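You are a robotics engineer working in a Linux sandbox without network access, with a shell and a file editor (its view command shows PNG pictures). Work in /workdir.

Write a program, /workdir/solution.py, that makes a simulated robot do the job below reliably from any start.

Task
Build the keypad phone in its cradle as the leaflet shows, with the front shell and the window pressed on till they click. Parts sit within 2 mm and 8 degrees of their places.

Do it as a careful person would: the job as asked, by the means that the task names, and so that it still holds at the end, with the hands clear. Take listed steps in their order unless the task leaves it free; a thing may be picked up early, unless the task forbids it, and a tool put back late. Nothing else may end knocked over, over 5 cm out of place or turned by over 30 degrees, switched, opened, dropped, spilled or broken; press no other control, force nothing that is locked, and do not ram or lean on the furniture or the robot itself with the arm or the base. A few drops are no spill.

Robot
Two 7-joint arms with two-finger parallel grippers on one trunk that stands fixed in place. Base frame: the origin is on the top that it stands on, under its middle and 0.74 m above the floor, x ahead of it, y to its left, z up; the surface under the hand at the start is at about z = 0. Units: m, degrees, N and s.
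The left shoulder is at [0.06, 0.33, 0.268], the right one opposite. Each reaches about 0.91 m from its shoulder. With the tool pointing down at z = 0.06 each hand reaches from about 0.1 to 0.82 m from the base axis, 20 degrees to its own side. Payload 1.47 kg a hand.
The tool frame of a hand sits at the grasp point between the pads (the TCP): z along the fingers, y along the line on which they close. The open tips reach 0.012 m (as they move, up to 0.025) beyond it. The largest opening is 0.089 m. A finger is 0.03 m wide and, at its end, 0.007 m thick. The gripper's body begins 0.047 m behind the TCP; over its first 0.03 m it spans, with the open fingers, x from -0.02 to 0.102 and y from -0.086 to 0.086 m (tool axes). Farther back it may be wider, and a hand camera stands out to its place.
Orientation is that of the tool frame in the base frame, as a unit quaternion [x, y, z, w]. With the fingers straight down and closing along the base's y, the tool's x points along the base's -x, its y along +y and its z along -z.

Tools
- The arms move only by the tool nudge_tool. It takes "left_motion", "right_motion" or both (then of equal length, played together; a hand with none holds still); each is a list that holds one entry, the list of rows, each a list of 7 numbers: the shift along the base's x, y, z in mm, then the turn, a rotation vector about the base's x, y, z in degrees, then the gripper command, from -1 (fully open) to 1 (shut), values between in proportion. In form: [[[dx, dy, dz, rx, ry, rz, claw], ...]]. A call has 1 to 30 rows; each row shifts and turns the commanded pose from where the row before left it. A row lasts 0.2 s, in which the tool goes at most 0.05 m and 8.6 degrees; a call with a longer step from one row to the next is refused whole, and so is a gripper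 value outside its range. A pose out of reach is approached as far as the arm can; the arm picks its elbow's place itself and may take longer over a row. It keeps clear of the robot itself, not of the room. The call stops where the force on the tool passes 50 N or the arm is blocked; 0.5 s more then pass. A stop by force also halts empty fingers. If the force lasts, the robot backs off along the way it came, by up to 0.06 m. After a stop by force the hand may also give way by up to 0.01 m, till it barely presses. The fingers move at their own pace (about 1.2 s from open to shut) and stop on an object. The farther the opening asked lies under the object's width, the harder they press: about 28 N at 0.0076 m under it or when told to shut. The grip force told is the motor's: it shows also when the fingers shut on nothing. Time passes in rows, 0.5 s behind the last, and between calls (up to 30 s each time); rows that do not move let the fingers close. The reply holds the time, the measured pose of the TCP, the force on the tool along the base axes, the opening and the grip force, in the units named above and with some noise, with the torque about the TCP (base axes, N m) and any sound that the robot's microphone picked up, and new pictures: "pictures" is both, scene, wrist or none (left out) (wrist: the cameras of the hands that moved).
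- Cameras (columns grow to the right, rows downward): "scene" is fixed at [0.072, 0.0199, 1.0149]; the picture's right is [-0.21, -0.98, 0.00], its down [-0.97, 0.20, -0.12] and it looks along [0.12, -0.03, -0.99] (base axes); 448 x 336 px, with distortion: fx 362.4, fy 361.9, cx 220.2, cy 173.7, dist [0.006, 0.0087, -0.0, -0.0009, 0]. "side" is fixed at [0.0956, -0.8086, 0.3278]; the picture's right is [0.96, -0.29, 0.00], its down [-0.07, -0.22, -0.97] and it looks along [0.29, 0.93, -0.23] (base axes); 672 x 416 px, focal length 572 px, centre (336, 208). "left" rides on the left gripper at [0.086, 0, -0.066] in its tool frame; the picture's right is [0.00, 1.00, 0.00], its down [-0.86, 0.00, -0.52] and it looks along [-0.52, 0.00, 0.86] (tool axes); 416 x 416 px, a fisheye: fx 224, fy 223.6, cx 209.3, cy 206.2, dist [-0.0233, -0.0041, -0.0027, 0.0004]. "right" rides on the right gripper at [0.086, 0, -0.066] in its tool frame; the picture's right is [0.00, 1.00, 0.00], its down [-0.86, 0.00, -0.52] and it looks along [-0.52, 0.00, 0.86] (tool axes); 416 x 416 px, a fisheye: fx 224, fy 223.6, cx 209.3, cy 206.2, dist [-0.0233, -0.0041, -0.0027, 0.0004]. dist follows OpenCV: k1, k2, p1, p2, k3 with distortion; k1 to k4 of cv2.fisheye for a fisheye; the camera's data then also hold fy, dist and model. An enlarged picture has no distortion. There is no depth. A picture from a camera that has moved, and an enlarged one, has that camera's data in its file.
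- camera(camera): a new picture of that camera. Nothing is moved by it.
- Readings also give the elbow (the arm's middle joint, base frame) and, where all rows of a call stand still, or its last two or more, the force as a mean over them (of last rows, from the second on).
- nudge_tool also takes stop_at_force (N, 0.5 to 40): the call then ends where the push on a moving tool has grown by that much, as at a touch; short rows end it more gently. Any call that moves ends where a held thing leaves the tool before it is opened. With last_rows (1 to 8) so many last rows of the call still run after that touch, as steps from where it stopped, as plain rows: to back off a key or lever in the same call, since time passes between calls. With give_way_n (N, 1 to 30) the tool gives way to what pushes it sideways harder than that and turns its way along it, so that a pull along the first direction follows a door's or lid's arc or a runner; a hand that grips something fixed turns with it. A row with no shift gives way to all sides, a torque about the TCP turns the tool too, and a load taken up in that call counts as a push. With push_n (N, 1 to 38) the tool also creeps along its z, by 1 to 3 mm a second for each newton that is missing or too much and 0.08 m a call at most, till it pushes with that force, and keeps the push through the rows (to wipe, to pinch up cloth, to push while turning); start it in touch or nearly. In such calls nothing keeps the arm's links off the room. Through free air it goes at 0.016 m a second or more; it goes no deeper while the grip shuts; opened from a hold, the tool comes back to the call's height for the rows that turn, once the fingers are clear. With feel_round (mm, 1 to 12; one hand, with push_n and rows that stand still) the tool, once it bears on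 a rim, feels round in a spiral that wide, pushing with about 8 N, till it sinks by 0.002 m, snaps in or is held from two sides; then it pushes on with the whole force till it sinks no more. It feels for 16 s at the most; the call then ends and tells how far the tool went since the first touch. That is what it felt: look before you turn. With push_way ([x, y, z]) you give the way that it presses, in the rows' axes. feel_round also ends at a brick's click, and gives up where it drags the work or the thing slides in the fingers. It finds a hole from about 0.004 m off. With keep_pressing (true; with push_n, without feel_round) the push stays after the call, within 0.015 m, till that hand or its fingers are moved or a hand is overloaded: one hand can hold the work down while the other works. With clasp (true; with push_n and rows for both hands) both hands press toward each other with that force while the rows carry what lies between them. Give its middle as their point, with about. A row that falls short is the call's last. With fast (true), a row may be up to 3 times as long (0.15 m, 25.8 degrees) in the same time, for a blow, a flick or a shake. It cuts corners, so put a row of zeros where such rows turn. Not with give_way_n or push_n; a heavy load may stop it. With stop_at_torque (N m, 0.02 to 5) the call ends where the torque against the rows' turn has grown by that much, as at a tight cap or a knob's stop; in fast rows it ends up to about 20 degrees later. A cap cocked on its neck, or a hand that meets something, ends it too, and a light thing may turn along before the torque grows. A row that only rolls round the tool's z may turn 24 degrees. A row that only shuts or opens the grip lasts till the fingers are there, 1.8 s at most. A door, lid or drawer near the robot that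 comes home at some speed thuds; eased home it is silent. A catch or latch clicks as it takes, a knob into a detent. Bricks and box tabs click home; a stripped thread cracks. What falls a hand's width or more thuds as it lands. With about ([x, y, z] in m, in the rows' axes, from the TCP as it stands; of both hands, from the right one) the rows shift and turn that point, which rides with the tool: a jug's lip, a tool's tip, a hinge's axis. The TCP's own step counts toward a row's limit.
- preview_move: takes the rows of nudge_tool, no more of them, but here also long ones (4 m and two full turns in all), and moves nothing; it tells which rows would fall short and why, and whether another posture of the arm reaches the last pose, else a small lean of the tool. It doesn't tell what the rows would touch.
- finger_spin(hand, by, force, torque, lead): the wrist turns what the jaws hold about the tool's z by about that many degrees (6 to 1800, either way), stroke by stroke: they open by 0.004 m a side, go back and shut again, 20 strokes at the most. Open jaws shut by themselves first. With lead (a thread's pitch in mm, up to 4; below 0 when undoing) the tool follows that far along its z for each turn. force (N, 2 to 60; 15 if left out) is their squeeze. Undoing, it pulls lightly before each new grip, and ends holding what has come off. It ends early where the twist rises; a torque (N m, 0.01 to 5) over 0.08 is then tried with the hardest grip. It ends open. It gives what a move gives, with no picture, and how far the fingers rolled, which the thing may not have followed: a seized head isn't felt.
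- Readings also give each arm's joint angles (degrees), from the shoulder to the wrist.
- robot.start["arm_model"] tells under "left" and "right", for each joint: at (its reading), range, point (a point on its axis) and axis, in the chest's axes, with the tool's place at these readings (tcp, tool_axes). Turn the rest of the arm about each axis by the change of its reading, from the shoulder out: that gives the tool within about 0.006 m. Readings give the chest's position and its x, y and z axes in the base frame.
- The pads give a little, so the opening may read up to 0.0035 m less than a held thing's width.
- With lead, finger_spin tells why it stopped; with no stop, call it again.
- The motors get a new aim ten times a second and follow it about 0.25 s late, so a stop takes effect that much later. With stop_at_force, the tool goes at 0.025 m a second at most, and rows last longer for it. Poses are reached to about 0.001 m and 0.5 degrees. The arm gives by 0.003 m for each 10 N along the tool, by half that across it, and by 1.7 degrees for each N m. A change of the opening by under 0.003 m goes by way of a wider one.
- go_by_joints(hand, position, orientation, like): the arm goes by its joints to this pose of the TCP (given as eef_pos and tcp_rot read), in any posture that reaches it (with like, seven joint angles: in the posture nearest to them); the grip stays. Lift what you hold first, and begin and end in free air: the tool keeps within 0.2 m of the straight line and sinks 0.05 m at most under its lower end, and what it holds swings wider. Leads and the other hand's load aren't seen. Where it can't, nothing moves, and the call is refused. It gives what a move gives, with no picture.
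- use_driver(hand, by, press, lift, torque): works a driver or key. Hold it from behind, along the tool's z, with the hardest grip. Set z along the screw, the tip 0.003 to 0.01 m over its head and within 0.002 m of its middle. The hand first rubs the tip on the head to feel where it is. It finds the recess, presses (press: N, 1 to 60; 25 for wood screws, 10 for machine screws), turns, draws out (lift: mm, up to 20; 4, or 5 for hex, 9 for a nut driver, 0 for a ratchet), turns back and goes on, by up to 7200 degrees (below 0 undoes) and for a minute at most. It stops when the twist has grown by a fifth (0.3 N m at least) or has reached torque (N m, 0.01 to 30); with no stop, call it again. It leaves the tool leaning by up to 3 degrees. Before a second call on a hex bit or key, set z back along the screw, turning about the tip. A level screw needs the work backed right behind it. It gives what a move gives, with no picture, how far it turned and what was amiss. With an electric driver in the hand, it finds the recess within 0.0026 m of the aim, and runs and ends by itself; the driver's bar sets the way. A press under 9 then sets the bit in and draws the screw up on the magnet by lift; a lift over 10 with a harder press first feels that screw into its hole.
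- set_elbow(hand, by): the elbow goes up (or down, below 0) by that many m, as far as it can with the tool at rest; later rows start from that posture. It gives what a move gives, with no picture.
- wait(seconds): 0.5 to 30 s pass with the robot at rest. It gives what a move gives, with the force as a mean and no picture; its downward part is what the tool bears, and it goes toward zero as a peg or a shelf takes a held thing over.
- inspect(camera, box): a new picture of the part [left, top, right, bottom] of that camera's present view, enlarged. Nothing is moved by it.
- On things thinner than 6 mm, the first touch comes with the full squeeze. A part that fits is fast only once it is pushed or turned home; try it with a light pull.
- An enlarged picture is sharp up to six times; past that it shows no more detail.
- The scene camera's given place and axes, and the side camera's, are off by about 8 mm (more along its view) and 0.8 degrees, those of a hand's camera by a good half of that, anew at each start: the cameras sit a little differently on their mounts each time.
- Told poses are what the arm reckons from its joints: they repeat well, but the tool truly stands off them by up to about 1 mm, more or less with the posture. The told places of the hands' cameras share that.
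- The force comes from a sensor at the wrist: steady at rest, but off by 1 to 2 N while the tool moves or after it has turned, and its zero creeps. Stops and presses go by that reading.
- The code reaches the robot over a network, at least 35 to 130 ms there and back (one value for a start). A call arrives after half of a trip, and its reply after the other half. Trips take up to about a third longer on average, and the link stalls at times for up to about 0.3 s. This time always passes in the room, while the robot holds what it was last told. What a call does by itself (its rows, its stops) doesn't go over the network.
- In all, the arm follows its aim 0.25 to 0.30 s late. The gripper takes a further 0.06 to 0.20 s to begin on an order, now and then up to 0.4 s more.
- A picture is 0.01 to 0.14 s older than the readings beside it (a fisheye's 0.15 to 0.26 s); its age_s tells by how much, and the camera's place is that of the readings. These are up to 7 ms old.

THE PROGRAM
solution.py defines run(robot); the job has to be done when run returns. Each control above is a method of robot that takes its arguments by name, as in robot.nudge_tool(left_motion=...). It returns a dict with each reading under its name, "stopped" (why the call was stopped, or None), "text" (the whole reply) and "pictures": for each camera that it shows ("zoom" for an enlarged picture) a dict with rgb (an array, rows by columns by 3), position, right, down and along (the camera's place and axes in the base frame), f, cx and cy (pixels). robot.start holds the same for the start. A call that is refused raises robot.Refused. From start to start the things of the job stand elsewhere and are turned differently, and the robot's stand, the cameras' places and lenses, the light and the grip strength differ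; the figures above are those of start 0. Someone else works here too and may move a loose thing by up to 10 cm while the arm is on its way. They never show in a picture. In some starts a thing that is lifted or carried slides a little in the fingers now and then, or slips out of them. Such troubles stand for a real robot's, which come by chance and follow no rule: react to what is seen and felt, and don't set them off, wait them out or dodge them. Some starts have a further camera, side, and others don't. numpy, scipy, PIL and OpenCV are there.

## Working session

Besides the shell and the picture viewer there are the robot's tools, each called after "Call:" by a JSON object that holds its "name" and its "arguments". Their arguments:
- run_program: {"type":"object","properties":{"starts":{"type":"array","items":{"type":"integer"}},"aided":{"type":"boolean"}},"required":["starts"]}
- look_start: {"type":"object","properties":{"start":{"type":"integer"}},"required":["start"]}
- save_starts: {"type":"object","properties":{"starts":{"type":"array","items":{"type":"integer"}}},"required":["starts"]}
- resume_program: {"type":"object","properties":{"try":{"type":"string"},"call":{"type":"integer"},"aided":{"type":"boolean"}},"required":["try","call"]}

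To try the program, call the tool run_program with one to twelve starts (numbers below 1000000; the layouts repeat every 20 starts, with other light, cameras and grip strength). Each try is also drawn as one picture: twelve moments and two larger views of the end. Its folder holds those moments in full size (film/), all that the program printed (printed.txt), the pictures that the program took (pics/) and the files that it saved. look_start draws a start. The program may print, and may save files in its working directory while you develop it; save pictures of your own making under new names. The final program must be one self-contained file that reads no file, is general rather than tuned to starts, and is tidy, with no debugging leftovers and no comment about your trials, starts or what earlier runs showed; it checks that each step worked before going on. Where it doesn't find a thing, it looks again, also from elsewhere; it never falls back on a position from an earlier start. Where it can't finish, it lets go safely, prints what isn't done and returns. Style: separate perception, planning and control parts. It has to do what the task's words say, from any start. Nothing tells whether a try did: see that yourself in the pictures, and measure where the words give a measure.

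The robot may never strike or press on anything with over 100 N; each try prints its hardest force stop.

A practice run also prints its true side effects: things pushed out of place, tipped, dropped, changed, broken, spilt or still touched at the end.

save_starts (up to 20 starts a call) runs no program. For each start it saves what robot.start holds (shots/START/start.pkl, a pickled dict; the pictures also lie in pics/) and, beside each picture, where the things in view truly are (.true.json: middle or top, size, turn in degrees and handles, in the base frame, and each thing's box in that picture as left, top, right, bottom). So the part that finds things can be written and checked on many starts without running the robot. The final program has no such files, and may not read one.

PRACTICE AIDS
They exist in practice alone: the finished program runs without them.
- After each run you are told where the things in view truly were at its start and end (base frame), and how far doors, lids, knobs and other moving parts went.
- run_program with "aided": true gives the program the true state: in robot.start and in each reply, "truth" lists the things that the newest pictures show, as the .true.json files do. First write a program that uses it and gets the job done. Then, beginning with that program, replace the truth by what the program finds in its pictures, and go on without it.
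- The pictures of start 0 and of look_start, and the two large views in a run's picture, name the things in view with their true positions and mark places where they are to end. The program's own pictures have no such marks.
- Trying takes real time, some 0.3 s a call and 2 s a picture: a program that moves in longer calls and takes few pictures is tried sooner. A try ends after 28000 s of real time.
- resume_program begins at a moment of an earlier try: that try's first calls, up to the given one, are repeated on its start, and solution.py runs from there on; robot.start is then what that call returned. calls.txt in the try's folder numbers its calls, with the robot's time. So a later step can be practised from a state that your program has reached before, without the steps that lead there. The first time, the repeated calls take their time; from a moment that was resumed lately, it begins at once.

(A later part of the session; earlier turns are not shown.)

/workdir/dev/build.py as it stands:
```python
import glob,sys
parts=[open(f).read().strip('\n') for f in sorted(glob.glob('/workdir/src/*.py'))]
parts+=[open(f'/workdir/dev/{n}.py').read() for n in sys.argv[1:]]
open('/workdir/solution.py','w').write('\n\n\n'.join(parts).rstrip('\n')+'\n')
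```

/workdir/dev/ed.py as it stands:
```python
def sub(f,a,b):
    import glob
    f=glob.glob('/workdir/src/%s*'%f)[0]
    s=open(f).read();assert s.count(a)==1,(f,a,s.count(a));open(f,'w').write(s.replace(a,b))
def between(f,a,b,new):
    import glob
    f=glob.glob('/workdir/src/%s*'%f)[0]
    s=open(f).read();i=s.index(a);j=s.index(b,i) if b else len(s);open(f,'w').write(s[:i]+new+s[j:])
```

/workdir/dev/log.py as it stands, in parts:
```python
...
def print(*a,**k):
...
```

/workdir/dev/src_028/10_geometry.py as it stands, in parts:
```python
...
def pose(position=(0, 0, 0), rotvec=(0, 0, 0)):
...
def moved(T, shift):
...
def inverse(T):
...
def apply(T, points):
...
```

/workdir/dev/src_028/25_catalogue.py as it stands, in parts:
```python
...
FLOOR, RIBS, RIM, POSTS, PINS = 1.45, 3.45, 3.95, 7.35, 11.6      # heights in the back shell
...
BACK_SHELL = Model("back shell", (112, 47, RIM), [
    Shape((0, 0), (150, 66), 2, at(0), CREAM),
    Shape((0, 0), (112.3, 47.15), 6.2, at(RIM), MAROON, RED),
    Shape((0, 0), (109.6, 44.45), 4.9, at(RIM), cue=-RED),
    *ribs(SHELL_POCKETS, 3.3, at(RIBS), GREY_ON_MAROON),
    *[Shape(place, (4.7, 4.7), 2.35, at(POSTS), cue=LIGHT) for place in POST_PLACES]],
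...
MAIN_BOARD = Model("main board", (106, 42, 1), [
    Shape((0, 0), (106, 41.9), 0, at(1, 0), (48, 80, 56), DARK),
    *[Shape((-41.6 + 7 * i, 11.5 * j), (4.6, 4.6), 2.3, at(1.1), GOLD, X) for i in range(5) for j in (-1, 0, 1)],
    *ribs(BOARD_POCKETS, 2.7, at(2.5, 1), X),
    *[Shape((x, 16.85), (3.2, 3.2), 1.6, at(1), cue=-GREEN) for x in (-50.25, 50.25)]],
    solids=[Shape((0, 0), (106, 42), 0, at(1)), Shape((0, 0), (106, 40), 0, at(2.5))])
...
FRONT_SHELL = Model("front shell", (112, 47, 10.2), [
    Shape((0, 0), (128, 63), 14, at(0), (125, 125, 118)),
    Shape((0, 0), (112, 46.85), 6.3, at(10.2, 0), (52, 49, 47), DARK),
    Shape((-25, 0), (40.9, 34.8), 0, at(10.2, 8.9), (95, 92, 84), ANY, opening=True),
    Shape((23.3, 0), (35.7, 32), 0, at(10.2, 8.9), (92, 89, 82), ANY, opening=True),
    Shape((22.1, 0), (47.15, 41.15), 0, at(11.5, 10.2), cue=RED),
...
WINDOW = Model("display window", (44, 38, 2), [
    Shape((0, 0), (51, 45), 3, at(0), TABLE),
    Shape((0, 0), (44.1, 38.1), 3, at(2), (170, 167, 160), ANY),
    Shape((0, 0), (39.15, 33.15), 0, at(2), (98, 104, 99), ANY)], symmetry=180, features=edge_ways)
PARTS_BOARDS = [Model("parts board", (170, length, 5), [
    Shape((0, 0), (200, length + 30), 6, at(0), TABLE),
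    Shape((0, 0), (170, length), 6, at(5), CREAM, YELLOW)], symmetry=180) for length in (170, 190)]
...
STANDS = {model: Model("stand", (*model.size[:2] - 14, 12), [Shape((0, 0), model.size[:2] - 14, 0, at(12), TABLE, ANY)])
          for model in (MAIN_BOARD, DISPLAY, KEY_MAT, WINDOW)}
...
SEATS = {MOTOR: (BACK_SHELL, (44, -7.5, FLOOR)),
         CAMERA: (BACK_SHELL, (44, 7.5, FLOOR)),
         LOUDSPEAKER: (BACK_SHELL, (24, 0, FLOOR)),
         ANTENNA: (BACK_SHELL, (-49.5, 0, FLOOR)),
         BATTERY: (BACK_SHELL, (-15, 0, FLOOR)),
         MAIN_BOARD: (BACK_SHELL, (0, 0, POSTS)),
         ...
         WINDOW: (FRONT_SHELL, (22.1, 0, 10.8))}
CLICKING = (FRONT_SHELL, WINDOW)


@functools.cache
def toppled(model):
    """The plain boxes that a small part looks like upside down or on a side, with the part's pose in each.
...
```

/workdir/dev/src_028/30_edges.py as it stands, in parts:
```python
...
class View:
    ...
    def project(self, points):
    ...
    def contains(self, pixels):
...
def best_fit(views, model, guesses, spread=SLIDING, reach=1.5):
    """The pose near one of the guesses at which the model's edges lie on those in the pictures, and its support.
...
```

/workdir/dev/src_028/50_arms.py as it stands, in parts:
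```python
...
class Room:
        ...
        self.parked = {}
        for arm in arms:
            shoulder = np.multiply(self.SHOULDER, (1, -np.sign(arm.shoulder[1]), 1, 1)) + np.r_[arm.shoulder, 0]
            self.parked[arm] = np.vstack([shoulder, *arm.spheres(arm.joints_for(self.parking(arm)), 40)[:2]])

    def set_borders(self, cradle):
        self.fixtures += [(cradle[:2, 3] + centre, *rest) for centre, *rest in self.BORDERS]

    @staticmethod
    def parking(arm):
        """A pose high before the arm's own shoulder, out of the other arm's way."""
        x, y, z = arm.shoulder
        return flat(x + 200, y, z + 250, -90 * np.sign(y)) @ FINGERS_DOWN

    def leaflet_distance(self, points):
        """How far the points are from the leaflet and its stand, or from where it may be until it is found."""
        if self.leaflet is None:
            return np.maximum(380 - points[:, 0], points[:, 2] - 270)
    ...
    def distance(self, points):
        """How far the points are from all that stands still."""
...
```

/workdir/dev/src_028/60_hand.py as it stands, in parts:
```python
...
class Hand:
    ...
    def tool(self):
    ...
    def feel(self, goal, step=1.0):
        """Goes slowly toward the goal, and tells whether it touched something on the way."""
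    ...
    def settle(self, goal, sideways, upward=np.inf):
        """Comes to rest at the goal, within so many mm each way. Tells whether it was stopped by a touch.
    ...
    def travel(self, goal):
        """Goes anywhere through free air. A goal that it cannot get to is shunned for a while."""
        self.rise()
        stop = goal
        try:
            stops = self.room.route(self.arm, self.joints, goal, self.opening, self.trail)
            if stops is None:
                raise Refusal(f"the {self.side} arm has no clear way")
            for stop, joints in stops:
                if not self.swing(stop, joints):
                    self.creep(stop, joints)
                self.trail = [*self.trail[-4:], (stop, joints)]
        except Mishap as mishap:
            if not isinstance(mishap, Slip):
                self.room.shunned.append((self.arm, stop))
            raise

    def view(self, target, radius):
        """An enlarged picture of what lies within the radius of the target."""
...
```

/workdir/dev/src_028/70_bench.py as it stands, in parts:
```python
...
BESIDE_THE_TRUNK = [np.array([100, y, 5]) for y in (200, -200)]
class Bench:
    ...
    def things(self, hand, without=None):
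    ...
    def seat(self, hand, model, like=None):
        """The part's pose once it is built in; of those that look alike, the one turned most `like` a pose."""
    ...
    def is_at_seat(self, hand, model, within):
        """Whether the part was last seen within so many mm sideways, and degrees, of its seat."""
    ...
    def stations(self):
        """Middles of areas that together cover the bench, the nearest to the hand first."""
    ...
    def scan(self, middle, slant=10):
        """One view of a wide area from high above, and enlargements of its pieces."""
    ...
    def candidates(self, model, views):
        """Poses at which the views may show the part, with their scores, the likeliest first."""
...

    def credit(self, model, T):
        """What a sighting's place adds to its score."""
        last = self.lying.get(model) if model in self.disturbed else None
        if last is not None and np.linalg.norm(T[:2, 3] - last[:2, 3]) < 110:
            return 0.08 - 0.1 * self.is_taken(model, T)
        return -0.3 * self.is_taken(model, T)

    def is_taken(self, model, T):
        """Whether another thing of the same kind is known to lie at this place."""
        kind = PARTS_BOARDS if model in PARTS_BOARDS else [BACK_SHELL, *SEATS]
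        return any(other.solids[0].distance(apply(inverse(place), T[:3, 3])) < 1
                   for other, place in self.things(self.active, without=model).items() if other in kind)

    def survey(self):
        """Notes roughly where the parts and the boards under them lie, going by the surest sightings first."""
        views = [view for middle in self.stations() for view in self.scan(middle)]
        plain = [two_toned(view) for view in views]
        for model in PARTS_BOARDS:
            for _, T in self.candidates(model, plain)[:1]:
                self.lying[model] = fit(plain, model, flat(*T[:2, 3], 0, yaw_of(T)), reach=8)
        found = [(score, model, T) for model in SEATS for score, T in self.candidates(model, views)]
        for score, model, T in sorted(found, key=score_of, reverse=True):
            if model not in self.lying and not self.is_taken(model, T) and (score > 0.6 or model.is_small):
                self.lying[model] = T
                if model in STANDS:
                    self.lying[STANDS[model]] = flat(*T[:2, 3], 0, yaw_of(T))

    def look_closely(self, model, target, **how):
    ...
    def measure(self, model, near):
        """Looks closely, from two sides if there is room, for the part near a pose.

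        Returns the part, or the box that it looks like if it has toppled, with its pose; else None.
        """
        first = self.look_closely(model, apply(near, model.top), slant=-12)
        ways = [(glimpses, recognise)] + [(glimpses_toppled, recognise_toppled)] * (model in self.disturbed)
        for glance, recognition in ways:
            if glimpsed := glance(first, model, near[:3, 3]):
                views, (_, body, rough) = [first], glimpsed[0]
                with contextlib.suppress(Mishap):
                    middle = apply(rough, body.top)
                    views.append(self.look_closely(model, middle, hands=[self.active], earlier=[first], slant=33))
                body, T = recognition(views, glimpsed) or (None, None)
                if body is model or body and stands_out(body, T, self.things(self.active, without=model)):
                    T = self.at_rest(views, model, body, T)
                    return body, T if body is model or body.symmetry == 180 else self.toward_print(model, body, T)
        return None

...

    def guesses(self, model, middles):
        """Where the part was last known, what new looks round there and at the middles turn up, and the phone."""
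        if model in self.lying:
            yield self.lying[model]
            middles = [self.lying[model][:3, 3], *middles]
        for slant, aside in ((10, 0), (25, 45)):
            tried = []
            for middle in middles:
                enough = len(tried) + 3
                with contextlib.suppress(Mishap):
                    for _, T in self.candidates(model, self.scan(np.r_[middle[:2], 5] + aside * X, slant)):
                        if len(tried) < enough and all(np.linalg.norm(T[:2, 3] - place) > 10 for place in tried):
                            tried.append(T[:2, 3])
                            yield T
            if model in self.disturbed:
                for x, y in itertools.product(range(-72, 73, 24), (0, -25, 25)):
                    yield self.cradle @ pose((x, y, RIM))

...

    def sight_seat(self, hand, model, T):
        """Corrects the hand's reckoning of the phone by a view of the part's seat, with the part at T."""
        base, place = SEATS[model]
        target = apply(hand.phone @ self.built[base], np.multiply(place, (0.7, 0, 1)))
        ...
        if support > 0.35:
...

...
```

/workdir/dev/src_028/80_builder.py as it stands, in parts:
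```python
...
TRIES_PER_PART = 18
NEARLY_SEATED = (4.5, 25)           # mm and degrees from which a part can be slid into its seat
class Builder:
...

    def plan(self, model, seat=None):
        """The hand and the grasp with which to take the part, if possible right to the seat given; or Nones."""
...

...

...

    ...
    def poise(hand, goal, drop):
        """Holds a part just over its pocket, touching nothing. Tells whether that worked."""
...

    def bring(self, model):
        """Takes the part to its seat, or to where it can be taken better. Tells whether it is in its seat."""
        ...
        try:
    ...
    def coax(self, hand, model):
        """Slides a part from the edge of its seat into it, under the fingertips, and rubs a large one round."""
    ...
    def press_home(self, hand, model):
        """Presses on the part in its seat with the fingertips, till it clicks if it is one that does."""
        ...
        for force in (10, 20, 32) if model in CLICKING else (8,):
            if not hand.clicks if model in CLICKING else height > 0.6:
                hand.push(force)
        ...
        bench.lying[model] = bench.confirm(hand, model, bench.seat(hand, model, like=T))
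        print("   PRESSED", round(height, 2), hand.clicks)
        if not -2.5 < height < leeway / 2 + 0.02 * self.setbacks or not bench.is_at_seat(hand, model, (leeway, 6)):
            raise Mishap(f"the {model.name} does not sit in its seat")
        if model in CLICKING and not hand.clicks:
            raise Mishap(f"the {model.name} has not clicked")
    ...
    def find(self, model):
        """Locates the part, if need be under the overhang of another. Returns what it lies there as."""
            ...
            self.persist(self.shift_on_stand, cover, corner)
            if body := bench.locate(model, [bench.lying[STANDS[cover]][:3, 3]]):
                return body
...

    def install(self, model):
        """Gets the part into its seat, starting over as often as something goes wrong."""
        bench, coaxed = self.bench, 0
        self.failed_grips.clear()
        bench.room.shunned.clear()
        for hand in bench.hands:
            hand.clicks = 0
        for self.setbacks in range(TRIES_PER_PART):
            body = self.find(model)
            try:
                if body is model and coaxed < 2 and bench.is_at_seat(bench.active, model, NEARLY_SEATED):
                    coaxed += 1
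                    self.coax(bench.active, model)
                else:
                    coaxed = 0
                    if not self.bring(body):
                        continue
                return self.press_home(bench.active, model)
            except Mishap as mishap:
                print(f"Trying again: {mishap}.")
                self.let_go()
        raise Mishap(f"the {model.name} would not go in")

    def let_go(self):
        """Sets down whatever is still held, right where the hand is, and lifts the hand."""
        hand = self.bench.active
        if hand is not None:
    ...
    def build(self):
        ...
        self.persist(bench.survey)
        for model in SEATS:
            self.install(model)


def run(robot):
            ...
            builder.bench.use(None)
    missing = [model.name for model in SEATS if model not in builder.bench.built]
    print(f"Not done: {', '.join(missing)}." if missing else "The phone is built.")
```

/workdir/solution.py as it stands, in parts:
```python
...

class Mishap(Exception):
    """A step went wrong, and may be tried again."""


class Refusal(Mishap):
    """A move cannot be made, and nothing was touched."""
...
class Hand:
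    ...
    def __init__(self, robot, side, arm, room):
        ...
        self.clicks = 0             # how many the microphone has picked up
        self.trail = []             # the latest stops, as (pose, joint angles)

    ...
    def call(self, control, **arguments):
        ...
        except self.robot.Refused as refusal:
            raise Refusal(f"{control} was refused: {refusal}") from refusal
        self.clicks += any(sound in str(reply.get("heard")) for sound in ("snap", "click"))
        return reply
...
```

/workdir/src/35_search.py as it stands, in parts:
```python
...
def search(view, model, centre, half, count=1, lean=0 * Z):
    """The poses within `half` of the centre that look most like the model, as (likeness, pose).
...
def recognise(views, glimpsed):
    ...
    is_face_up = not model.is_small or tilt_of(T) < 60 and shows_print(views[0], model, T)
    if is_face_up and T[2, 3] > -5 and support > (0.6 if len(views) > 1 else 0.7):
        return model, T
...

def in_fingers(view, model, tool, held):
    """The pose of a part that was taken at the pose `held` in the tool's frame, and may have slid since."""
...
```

```bash
cd /workdir && cp -r src dev/src_029 && cat > /tmp/e.py <<'E'
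exec(open('/workdir/dev/ed.py').read())
sub('25','CLICKING = (FRONT_SHELL, WINDOW)\n','CLICKING = (FRONT_SHELL, WINDOW)\nCOVERS = (MAIN_BOARD, FRONT_SHELL)      # each hides all that went in before it\n')
sub('35','support > (0.6 if len(views) > 1 else 0.7):','support > (0.6 if len(views) > 1 else min(0.7, 1.35 - score)):')
sub('35','def in_fingers(view','''def is_absent(view, model, T):
    """Whether the picture shows the place T, but neither the colours nor the edges of the part there."""
    score, rough = search(view, model, T[:3, 3], 2.5)[0]
    support = best_fit([view], model, [T, rough], (1, 1, 0, 0, 0, 3), 1.2)[1]
    return max(score, support) < 0.6 and view.contains(view.project(apply(T, model.spots))).mean() > 0.8


def in_fingers(view''')
between('70','    def credit(self','    def survey','''    def credit(self, model, T):
        """What a sighting's place adds to its score."""
        if model not in self.disturbed:
            return -0.3 * self.is_taken(model, T)
        is_near = model in self.lying and np.linalg.norm(T[:2, 3] - self.lying[model][:2, 3]) < 110
        return 0.08 * is_near - 0.17 * self.is_taken(model, T, within=9)

    def is_taken(self, model, T, within=1):
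        """Whether another thing of the same kind is known to lie at this place."""
        kind = PARTS_BOARDS if model in PARTS_BOARDS else [BACK_SHELL, *SEATS]
        return any(other.solids[0].distance(apply(inverse(place), T[:3, 3])) < within
                   for other, place in self.things(self.active, without=model).items() if other in kind)

''')
between('70','    def guesses(self','            with contextlib.suppress(Mishap):\n                if found','''    def guesses(self, model, around):
        """Where the part was last known, and what new looks turn up: there and `around` a place, or else all over."""
        middles = [around] if around is not None else BESIDE_THE_TRUNK + self.stations()
        if model in self.lying:
            yield self.lying[model]
            middles = [self.lying[model][:3, 3], *middles]
        for slant, aside, looks in ((10, 0, 4), (25, 45, 7)):
            tried = []
            for middle in middles:
                enough = len(tried) + looks
                with contextlib.suppress(Mishap):
                    for _, T in self.candidates(model, self.scan(np.r_[middle[:2], 5] + aside * X, slant)):
                        if len(tried) < enough and all(np.linalg.norm(T[:2, 3] - place) > 10 for place in tried):
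                            tried.append(T[:2, 3])
                            yield T
            if around is not None:
                return
            if model in self.disturbed:
                for x, y in itertools.product(range(-72, 73, 24), (0, -25, 25)):
                    yield self.cradle @ pose((x, y, RIM))

    def locate(self, model, around=None):
        """Finds and measures the part, wherever it has got to. Returns what it lies there as, or None."""
        for box in toppled(model):
            if box in self.lying:
                self.lying[model] = self.lying.pop(box)
        for guess in self.guesses(model, around):
''')
sub('70','    def sight_seat(self','''    def review(self):
        """Looks at the parts that show in the phone, and notes any that are gone. Tells whether all are there."""
        base = [model for model in (BACK_SHELL, *COVERS) if model in self.built][-1]
        shown = [model for model in SEATS if SEATS[model][0] is base and model in self.built]
        for model in shown:
            top = apply(self.seat(self.active, model), model.top)
            if all(other.solids[0].distance(apply(inverse(T), top)) > model.radius for other, T in self.lying.items()):
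                with contextlib.suppress(Mishap):
                    if is_absent(self.look_closely(model, top, slant=-12), model, self.seat(self.active, model)):
                        self.lying[model] = self.active.phone @ self.built.pop(model)
        return all(model in self.built for model in shown)

    def sight_seat(self''')
sub('80','bench.locate(model, [bench.lying[STANDS[cover]][:3, 3]])','bench.locate(model, around=bench.lying[STANDS[cover]][:3, 3])')
sub('80','''    def plan(self, model''','''    def missing(self):
        return [model for model in SEATS if model not in self.bench.built]

    def has_clicked(self, model):
        return model in CLICKING and any(hand.clicks for hand in self.bench.hands)

    def plan(self, model''')
between('80','    @staticmethod\n    def poise','    def bring','''    def poise(self, hand, goal, drop):
        """Holds a part just over its pocket, touching nothing. Tells whether that worked."""
        hand.settle(moved(goal, (drop + 3) * Z), 0.8)
        return any(not hand.settle(moved(goal, (drop + higher) * Z), 0.3, 0.4) or self.has_clicked(hand.load)
                   for higher in (0, 0.5, 1))

    def feel_in(self, hand, goal):
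        """Lowers a part onto its seat, trying a little to each side if it catches. Tells whether that worked."""
        for way in (0 * X, X, -X, Y, -Y):
            aim = goal @ pose(0.8 * way)
            if not hand.settle(moved(aim, 7 * Z), 0.3):
                hand.feel(moved(aim, -2 * Z))
            if self.has_clicked(hand.load) or hand.tool[2, 3] - goal[2, 3] < (2 if hand.load in CLICKING else 1.3):
                return True
        return False

''')
sub('80','if not hand.clicks if model in CLICKING else height > 0.6:','if not self.has_clicked(model) if model in CLICKING else height > 0.6:')
sub('80','if model in CLICKING and not hand.clicks:','if model in CLICKING and not self.has_clicked(model):')
sub('80','        print("   PRESSED", round(height, 2), hand.clicks)\n','')
between('80','    def install(self','            except Mishap as mishap:\n                print(f"Trying again: {mishap}.")\n                self.let_go()\n        raise','''    def install(self, model):
        """Gets the part into its seat, starting over as often as something goes wrong.

        It leaves off if an earlier part turns out to have been knocked from its own seat.
        """
        bench, coaxed = self.bench, 0
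        self.failed_grips.clear()
        bench.room.shunned.clear()
        for hand in bench.hands:
            hand.clicks = 0
        for self.setbacks in range(TRIES_PER_PART):
            body = self.find(model)
            if (self.setbacks or model in COVERS) and not bench.review():
                return None
            try:
                if self.has_clicked(model):
                    return self.press_home(bench.active, model)
                if body is model and coaxed < 2 and bench.is_at_seat(bench.active, model, NEARLY_SEATED):
                    coaxed += 1
                    self.coax(bench.active, model)
                else:
                    coaxed = 0
                    if not self.bring(body):
                        continue
                return self.press_home(bench.active, model)
''')
sub('80','''        for model in SEATS:
            self.install(model)
''','''        for _ in range(2 * len(SEATS)):
            for model in self.missing()[:1]:
                self.install(model)
''')
sub('80','''    missing = [model.name for model in SEATS if model not in builder.bench.built]
    print(f"Not done: {', '.join(missing)}." if missing else "The phone is built.")''','''    missing = ", ".join(model.name for model in builder.missing())
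    print(f"Not done: {missing}." if missing else "The phone is built.")''')
E
python3 /tmp/e.py && python3 dev/build.py && python3 dev/chk.py; awk 'length>120' src/*.py; cat src/50_arms.py | sed -n 95,243p
```

```text
unused globals ['GOLD', 'GREEN', 'PINS', 'run']
2068 lines; long: 0
    upward = np.maximum(bottom - points[:, 2], points[:, 2] - top)
    return np.hypot(np.maximum(sideways, 0), np.maximum(upward, 0))


def sphere_gap(some, others):
    return np.min(np.linalg.norm(some[:, None, :3] - others[:, :3], axis=2) - some[:, None, 3] - others[:, 3])


class Room:
    """What an arm has to keep clear of: the robot's own stand, the other arm, the leaflet and the bench's borders.

    Fixtures are upright prisms: centre, size, radius of the corners, bottom and top.
    """

    CAMERA_STAND = [((0, 0), (110, 110), 55, 0, 80), ((-25, 0), (210, 56), 5, 82, 114),
                    ((-25, 0), (70, 40), 20, 110, 250), ((-90, 0), (130, 40), 20, 250, 700)]
    BORDERS = [((930, 0), (1000, 3000), 0, 0, 2000), ((0, 1090), (3000, 1000), 0, 0, 2000),
               ((630, -1020), (1000, 1000), 0, 0, 270)]         # from the cradle: two walls and the next workplace
    SHOULDER = [(3, 84, -10, 53), (-30, 57, 52, 74), (-93, 0, 115, 103)]     # spheres, with y toward the trunk

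    def __init__(self, arms):
        self.arms, self.leaflet = arms, None
        self.shunned = []           # (arm, pose) of moves that failed
        self.fixtures = self.CAMERA_STAND + [(arm.shoulder[:2], (134, 134), 67, 0, arm.shoulder[2]) for arm in arms]
        self.parked = {}
        for arm in arms:
            shoulder = np.multiply(self.SHOULDER, (1, -np.sign(arm.shoulder[1]), 1, 1)) + np.r_[arm.shoulder, 0]
            self.parked[arm] = np.vstack([shoulder, *arm.spheres(arm.joints_for(self.parking(arm)), 40)[:2]])

    def set_borders(self, cradle):
        self.fixtures += [(cradle[:2, 3] + centre, *rest) for centre, *rest in self.BORDERS]

    @staticmethod
    def parking(arm):
        """A pose high before the arm's own shoulder, out of the other arm's way."""
        x, y, z = arm.shoulder
        return flat(x + 200, y, z + 250, -90 * np.sign(y)) @ FINGERS_DOWN

    def leaflet_distance(self, points):
        """How far the points are from the leaflet and its stand, or from where it may be until it is found."""
        if self.leaflet is None:
            return np.maximum(380 - points[:, 0], points[:, 2] - 270)
        local = apply(inverse(self.leaflet), points)
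        beyond = np.c_[local[:, 2], np.abs(local[:, 1]) - LEAFLET_SIZE[1] / 2, local[:, 0] - LEAFLET_SIZE[0]]
        return np.linalg.norm(np.maximum(beyond, 0), axis=1) - 4

    def distance(self, points):
        """How far the points are from all that stands still."""
        return np.min([self.leaflet_distance(points), *(prism_distance(points, *f) for f in self.fixtures)], axis=0)

    def clearance(self, arm, joints, opening, lowest=-np.inf):
        """How far the arm is from touching anything in this posture, if it keeps its elbow in and its tool up."""
        links, hand, tool = arm.spheres(joints, opening)
        outward = links[:, 1] * np.sign(arm.shoulder[1])
        if tool[2, 3] < lowest or outward.max() > max(outward[0] + 95, outward[-1]):
            return -np.inf
        moving = np.r_[links[4:], hand]
        other = next(spheres for owner, spheres in self.parked.items() if owner is not arm)
        return min(np.min(self.distance(moving[:, :3]) - moving[:, 3]), sphere_gap(moving, other),
                   sphere_gap(hand, links[:3]), np.min(hand[6:, 2] - hand[6:, 3]) - 20)

    def posture(self, arm, goal, opening):
        """Joint angles at which the arm reaches the pose and touches nothing, or None."""
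        if any(who is arm and np.all(np.abs(difference(T, goal)) < (12, 12, 12, 6, 6, 12)) for who, T in self.shunned):
            return None
        x, y, _ = apply(goal, -WRIST_TO_TOOL * Z)
        is_round_the_trunk = x < 120 and y * np.sign(arm.shoulder[1]) < -60
        for swivel in (SWIVEL, 0) if is_round_the_trunk else (0,):
            joints = arm.joints_for(goal, swivel)
            if joints is not None and self.clearance(arm, joints, opening) > 4:
                return joints
        return None

    def route(self, arm, joints, goal, opening, trail):
        """The lowest clear way to the goal, as (pose, joint angles) of each stop, or None.

        It may lead back along the trail of stops by which the arm came.
        """
        start, last = arm.placed(joints)[2], self.posture(arm, goal, opening)
        if last is None:
            return None
        stops = [(start, joints), (goal, last), *trail]
        low, high = sorted((start[2, 3], goal[2, 3]))
        tight_start = np.clip(self.clearance(arm, joints, opening) - 2, -15, 0)

        def passable(a, b):
            first, second = stops[a][1], stops[b][1]
            way = np.linspace(first, second, 3 + int(np.max(np.abs(second - first) / (2, 2, 2, 2, 4, 4, 10))))
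            return all(self.clearance(arm, between, opening, min(LOWEST_TRAVEL, low - 2)) > (a == 0) * tight_start
                       for between in way[1:-1])

        def effort(a, b):
            return np.linalg.norm(stops[a][1] - stops[b][1]) + 20 + 2 * max(stops[b][0][2, 3] - high, 0)

        if passable(0, 1):
            return [stops[1]]
        detours = self.detours(arm, start, arm.placed((joints + last) / 2)[2], goal)
        stops += [(T, between) for T in detours if (between := self.posture(arm, T, opening)) is not None]
        frontier, reached = [(0, 0, [0])], set()
        while frontier:
            _, spent, way = heapq.heappop(frontier)
            if way[-1] in reached or len(way) > 1 and not passable(*way[-2:]):
                continue
            if way[-1] == 1:
                return [stops[k] for k in way[1:]]
            reached.add(way[-1])
            for k in set(range(len(stops))) - reached:
                further = spent + effort(way[-1], k)
                heapq.heappush(frontier, (further + (k != 1) * effort(k, 1), further, way + [k]))
        return None

    @staticmethod
    def detours(arm, start, halfway, goal):
        """Poses to go by: round the ends, halfway, and in the free middle of the table."""
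        level = max((start[2, 3] + goal[2, 3]) / 2, LOWEST_TRAVEL + 15)
        for lift in (0, 30, 120, 260):
            yield moved(halfway, Z * (level + lift - halfway[2, 3]))
            for end in (start, goal):
                for way in (Z, -end[:3, 2], unit((290, 0, end[2, 3] + 20) - end[:3, 3])):
                    yield moved(end, way * (lift + 15))
                for y in (0, 0.6 * arm.shoulder[1]):
                    yield flat(290, y, level + lift, yaw_of(end @ FINGERS_DOWN)) @ FINGERS_DOWN

    def is_in_sight(self, eye, target):
        """Whether nothing of the robot's stand is between the two points."""
        ray, width = np.linspace(target, eye, 12)[1:], np.linspace(12, 2, 11)
        return all(np.all(prism_distance(ray, *fixture) > width) for fixture in self.fixtures)

    def viewpoint(self, arm, now, target, opening, earlier=(), distance=65, slant=0, along=0 * X):
        """A clear pose, turned much like `now`, from which the hand's camera sees the target.

        It looks from about `slant` degrees off straight above, from another side than the
        `earlier` views did, and if it can `along` a line.
        """
        choices = []
        places = [(115, 0), (85, 0), (45, 0), (0, 0), (95, 65), (95, -65)]
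        for yaw, pitch, (ahead, aside), farther in itertools.product(
                range(-180, 180, 30), (0, -15, 20, 40), places, (0, 45, 130)):
            T = (flat(*target, yaw_of(now @ FINGERS_DOWN) + yaw) @ FINGERS_DOWN @ turn(Y, pitch)
                 @ pose((-ahead, aside, -distance - farther)))
            ray = unit(apply(T, CAMERA_ON_TOOL) - target)
            apart = min([40, *(angle_between(ray, view.camera[:3, 3] - target) for view in earlier)])
            off_slant = abs(angle_between(ray, Z) * np.sign(ray[:2] @ T[:2, 0]) - slant)
            if T[2, 3] > LOWEST_TRAVEL and apart > 20:
                effort = abs(yaw) / 6 + abs(pitch) + abs(aside) / 5 + farther / 2
                choices.append((effort + off_slant - 2 * apart - 200 * abs(ray @ along), T))
        poses = [T for _, T in sorted(choices, key=score_of)]
        unhindered = (T for T in poses if self.is_in_sight(apply(T, CAMERA_ON_TOOL), target))
        return next((T for T in itertools.chain(unhindered, poses) if self.posture(arm, T, opening) is not None), None)
```

```bash
cd /workdir && ls -la runs/029_start107 | head; tail -12 runs/029_start107/calls.txt; cat runs/029_start107/printed.txt | tail; ls -la --time-style=full-iso runs/029_start107/pics | tail -4; wc -l runs/029_start1*/calls.txt; grep -c "! " runs/02[89]*/trace.txt | tr '\n' ' '
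```

```text
total 228
drwxr-xr-x   4 agent agent   4096 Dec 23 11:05 .
drwxr-xr-x 126 agent agent   4096 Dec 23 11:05 ..
drwxr-xr-x   2 agent agent  65536 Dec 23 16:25 .link
drwxr-xr-x   2 agent agent  36864 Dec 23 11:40 pics
-rw-r--r--   1 agent agent    173 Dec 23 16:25 printed.txt
-rw-r--r--   1 agent agent 108014 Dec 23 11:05 solution.py
Trying again: the camera module slipped out of the fingers.
Trying again: the left arm cannot get past the robot itself.
Giving up: the camera module is nowhere to be seen.
-rw-r--r-- 1 agent agent    204 1970-01-01 00:00:00.000000000 +0000 995_zoom.json
-rw-r--r-- 1 agent agent 189142 1970-01-01 00:00:00.000000000 +0000 995_zoom.png
-rw-r--r-- 1 agent agent    204 1970-01-01 00:00:00.000000000 +0000 998_zoom.json
-rw-r--r-- 1 agent agent 185286 1970-01-01 00:00:00.000000000 +0000 998_zoom.png
  1146 runs/029_start102/calls.txt
  1678 runs/029_start104/calls.txt
   659 runs/029_start105/calls.txt
   603 runs/029_start110/calls.txt
   610 runs/029_start111/calls.txt
   697 runs/029_start113/calls.txt
   747 runs/029_start115/calls.txt
   800 runs/029_start116/calls.txt
   664 runs/029_start117/calls.txt
   977 runs/029_start118/calls.txt
   602 runs/029_start121/calls.txt
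  9183 total
runs/028_start101/trace.txt:2 runs/028_start103/trace.txt:3 runs/028_start106/trace.txt:3 runs/028_start108/trace.txt:0 runs/028_start109/trace.txt:6 runs/028_start112/trace.txt:3 runs/028_start114/trace.txt:0 runs/028_start119/trace.txt:3 runs/028_start120/trace.txt:0 runs/028_start33/trace.txt:2 runs/028_start76/trace.txt:1 runs/028_start78/trace.txt:11 runs/029_start102/trace.txt:16 runs/029_start104/trace.txt:23 runs/029_start105/trace.txt:1 runs/029_start110/trace.txt:1 runs/029_start111/trace.txt:1 runs/029_start113/trace.txt:5 runs/029_start115/trace.txt:4 runs/029_start116/trace.txt:17 runs/029_start117/trace.txt:2 runs/029_start118/trace.txt:26 runs/029_start121/trace.txt:0 tail: cannot open 'runs/029_start107/calls.txt' for reading: No such file or directory
```

```bash
cd /workdir && cat > /tmp/e.py <<'E'
exec(open('/workdir/dev/ed.py').read())
sub('60','''class Mishap(Exception):
    """A step went wrong, and may be tried again."""
''','''class Trouble(Exception):
    """Something keeps the job from going on."""


class Mishap(Trouble):
    """A step went wrong, and may be tried again."""
''')
sub('60','''        self.trail = [] ''','''        self.refusals = 0           # how many calls in a row the robot has turned down
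        self.trail = [] ''')
sub('60','''            raise Refusal(f"{control} was refused: {refusal}") from refusal
''','''            self.refusals += 1
            raise (Refusal if self.refusals < 8 else Trouble)(f"{control} was refused: {refusal}") from refusal
        self.refusals = 0
''')
sub('80','''            for model in self.missing()[:1]:
                self.install(model)
''','''            if missing := self.missing():
                self.install(missing[0])
''')
sub('80','''    except Mishap as mishap:
        print(f"Giving up: {mishap}.")
    finally:
        with contextlib.suppress(Mishap):''','''    except Trouble as trouble:
        print(f"Giving up: {trouble}.")
    finally:
        with contextlib.suppress(Trouble):''')
E
python3 /tmp/e.py && python3 dev/build.py && python3 dev/chk.py; python3 -c "import ast;ast.parse(open('solution.py').read())"; python3 -c "import solution"; grep -n "print(" solution.py
```

```text
unused globals ['GOLD', 'GREEN', 'PINS', 'run']
2075 lines; long: 0
624:def shows_print(view, model, T):
683:    is_face_up = not model.is_small or tilt_of(T) < 60 and shows_print(views[0], model, T)
1648:                    return body, T if body is model or body.symmetry == 180 else self.toward_print(model, body, T)
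1660:    def toward_print(self, model, box, T):
1664:        return T @ turn(Z, 180 * (not shows_print(view, model, T @ toppled(model)[box])))
2028:                print(f"Trying again: {mishap}.")
2048:                print(f"Trying again: {mishap}.")
2069:        print(f"Giving up: {trouble}.")
2075:    print(f"Not done: {missing}." if missing else "The phone is built.")
```

```bash
cd /workdir && sed -i 's/R\[m.name,there\].append(.*/R[m.name,there].append((float(is_absent(v,m,T)),))/; s/print(k,len(a).*/print(k,len(a),a.sum())/' dev/t9.py && python3 dev/t9.py; rm -rf __pycache__
```

```text
('antenna block', np.True_) 42 0.0
('battery', np.False_) 22 22.0
('battery', np.True_) 20 0.0
('camera module', np.False_) 22 22.0
('camera module', np.True_) 55 0.0
('display', np.False_) 3 3.0
('display', np.True_) 19 1.0
('earpiece', np.False_) 1 1.0
('earpiece', np.True_) 38 0.0
('key mat', np.True_) 20 0.0
('loudspeaker', np.False_) 55 55.0
('loudspeaker', np.True_) 42 0.0
('vibration motor', np.True_) 77 0.0
```

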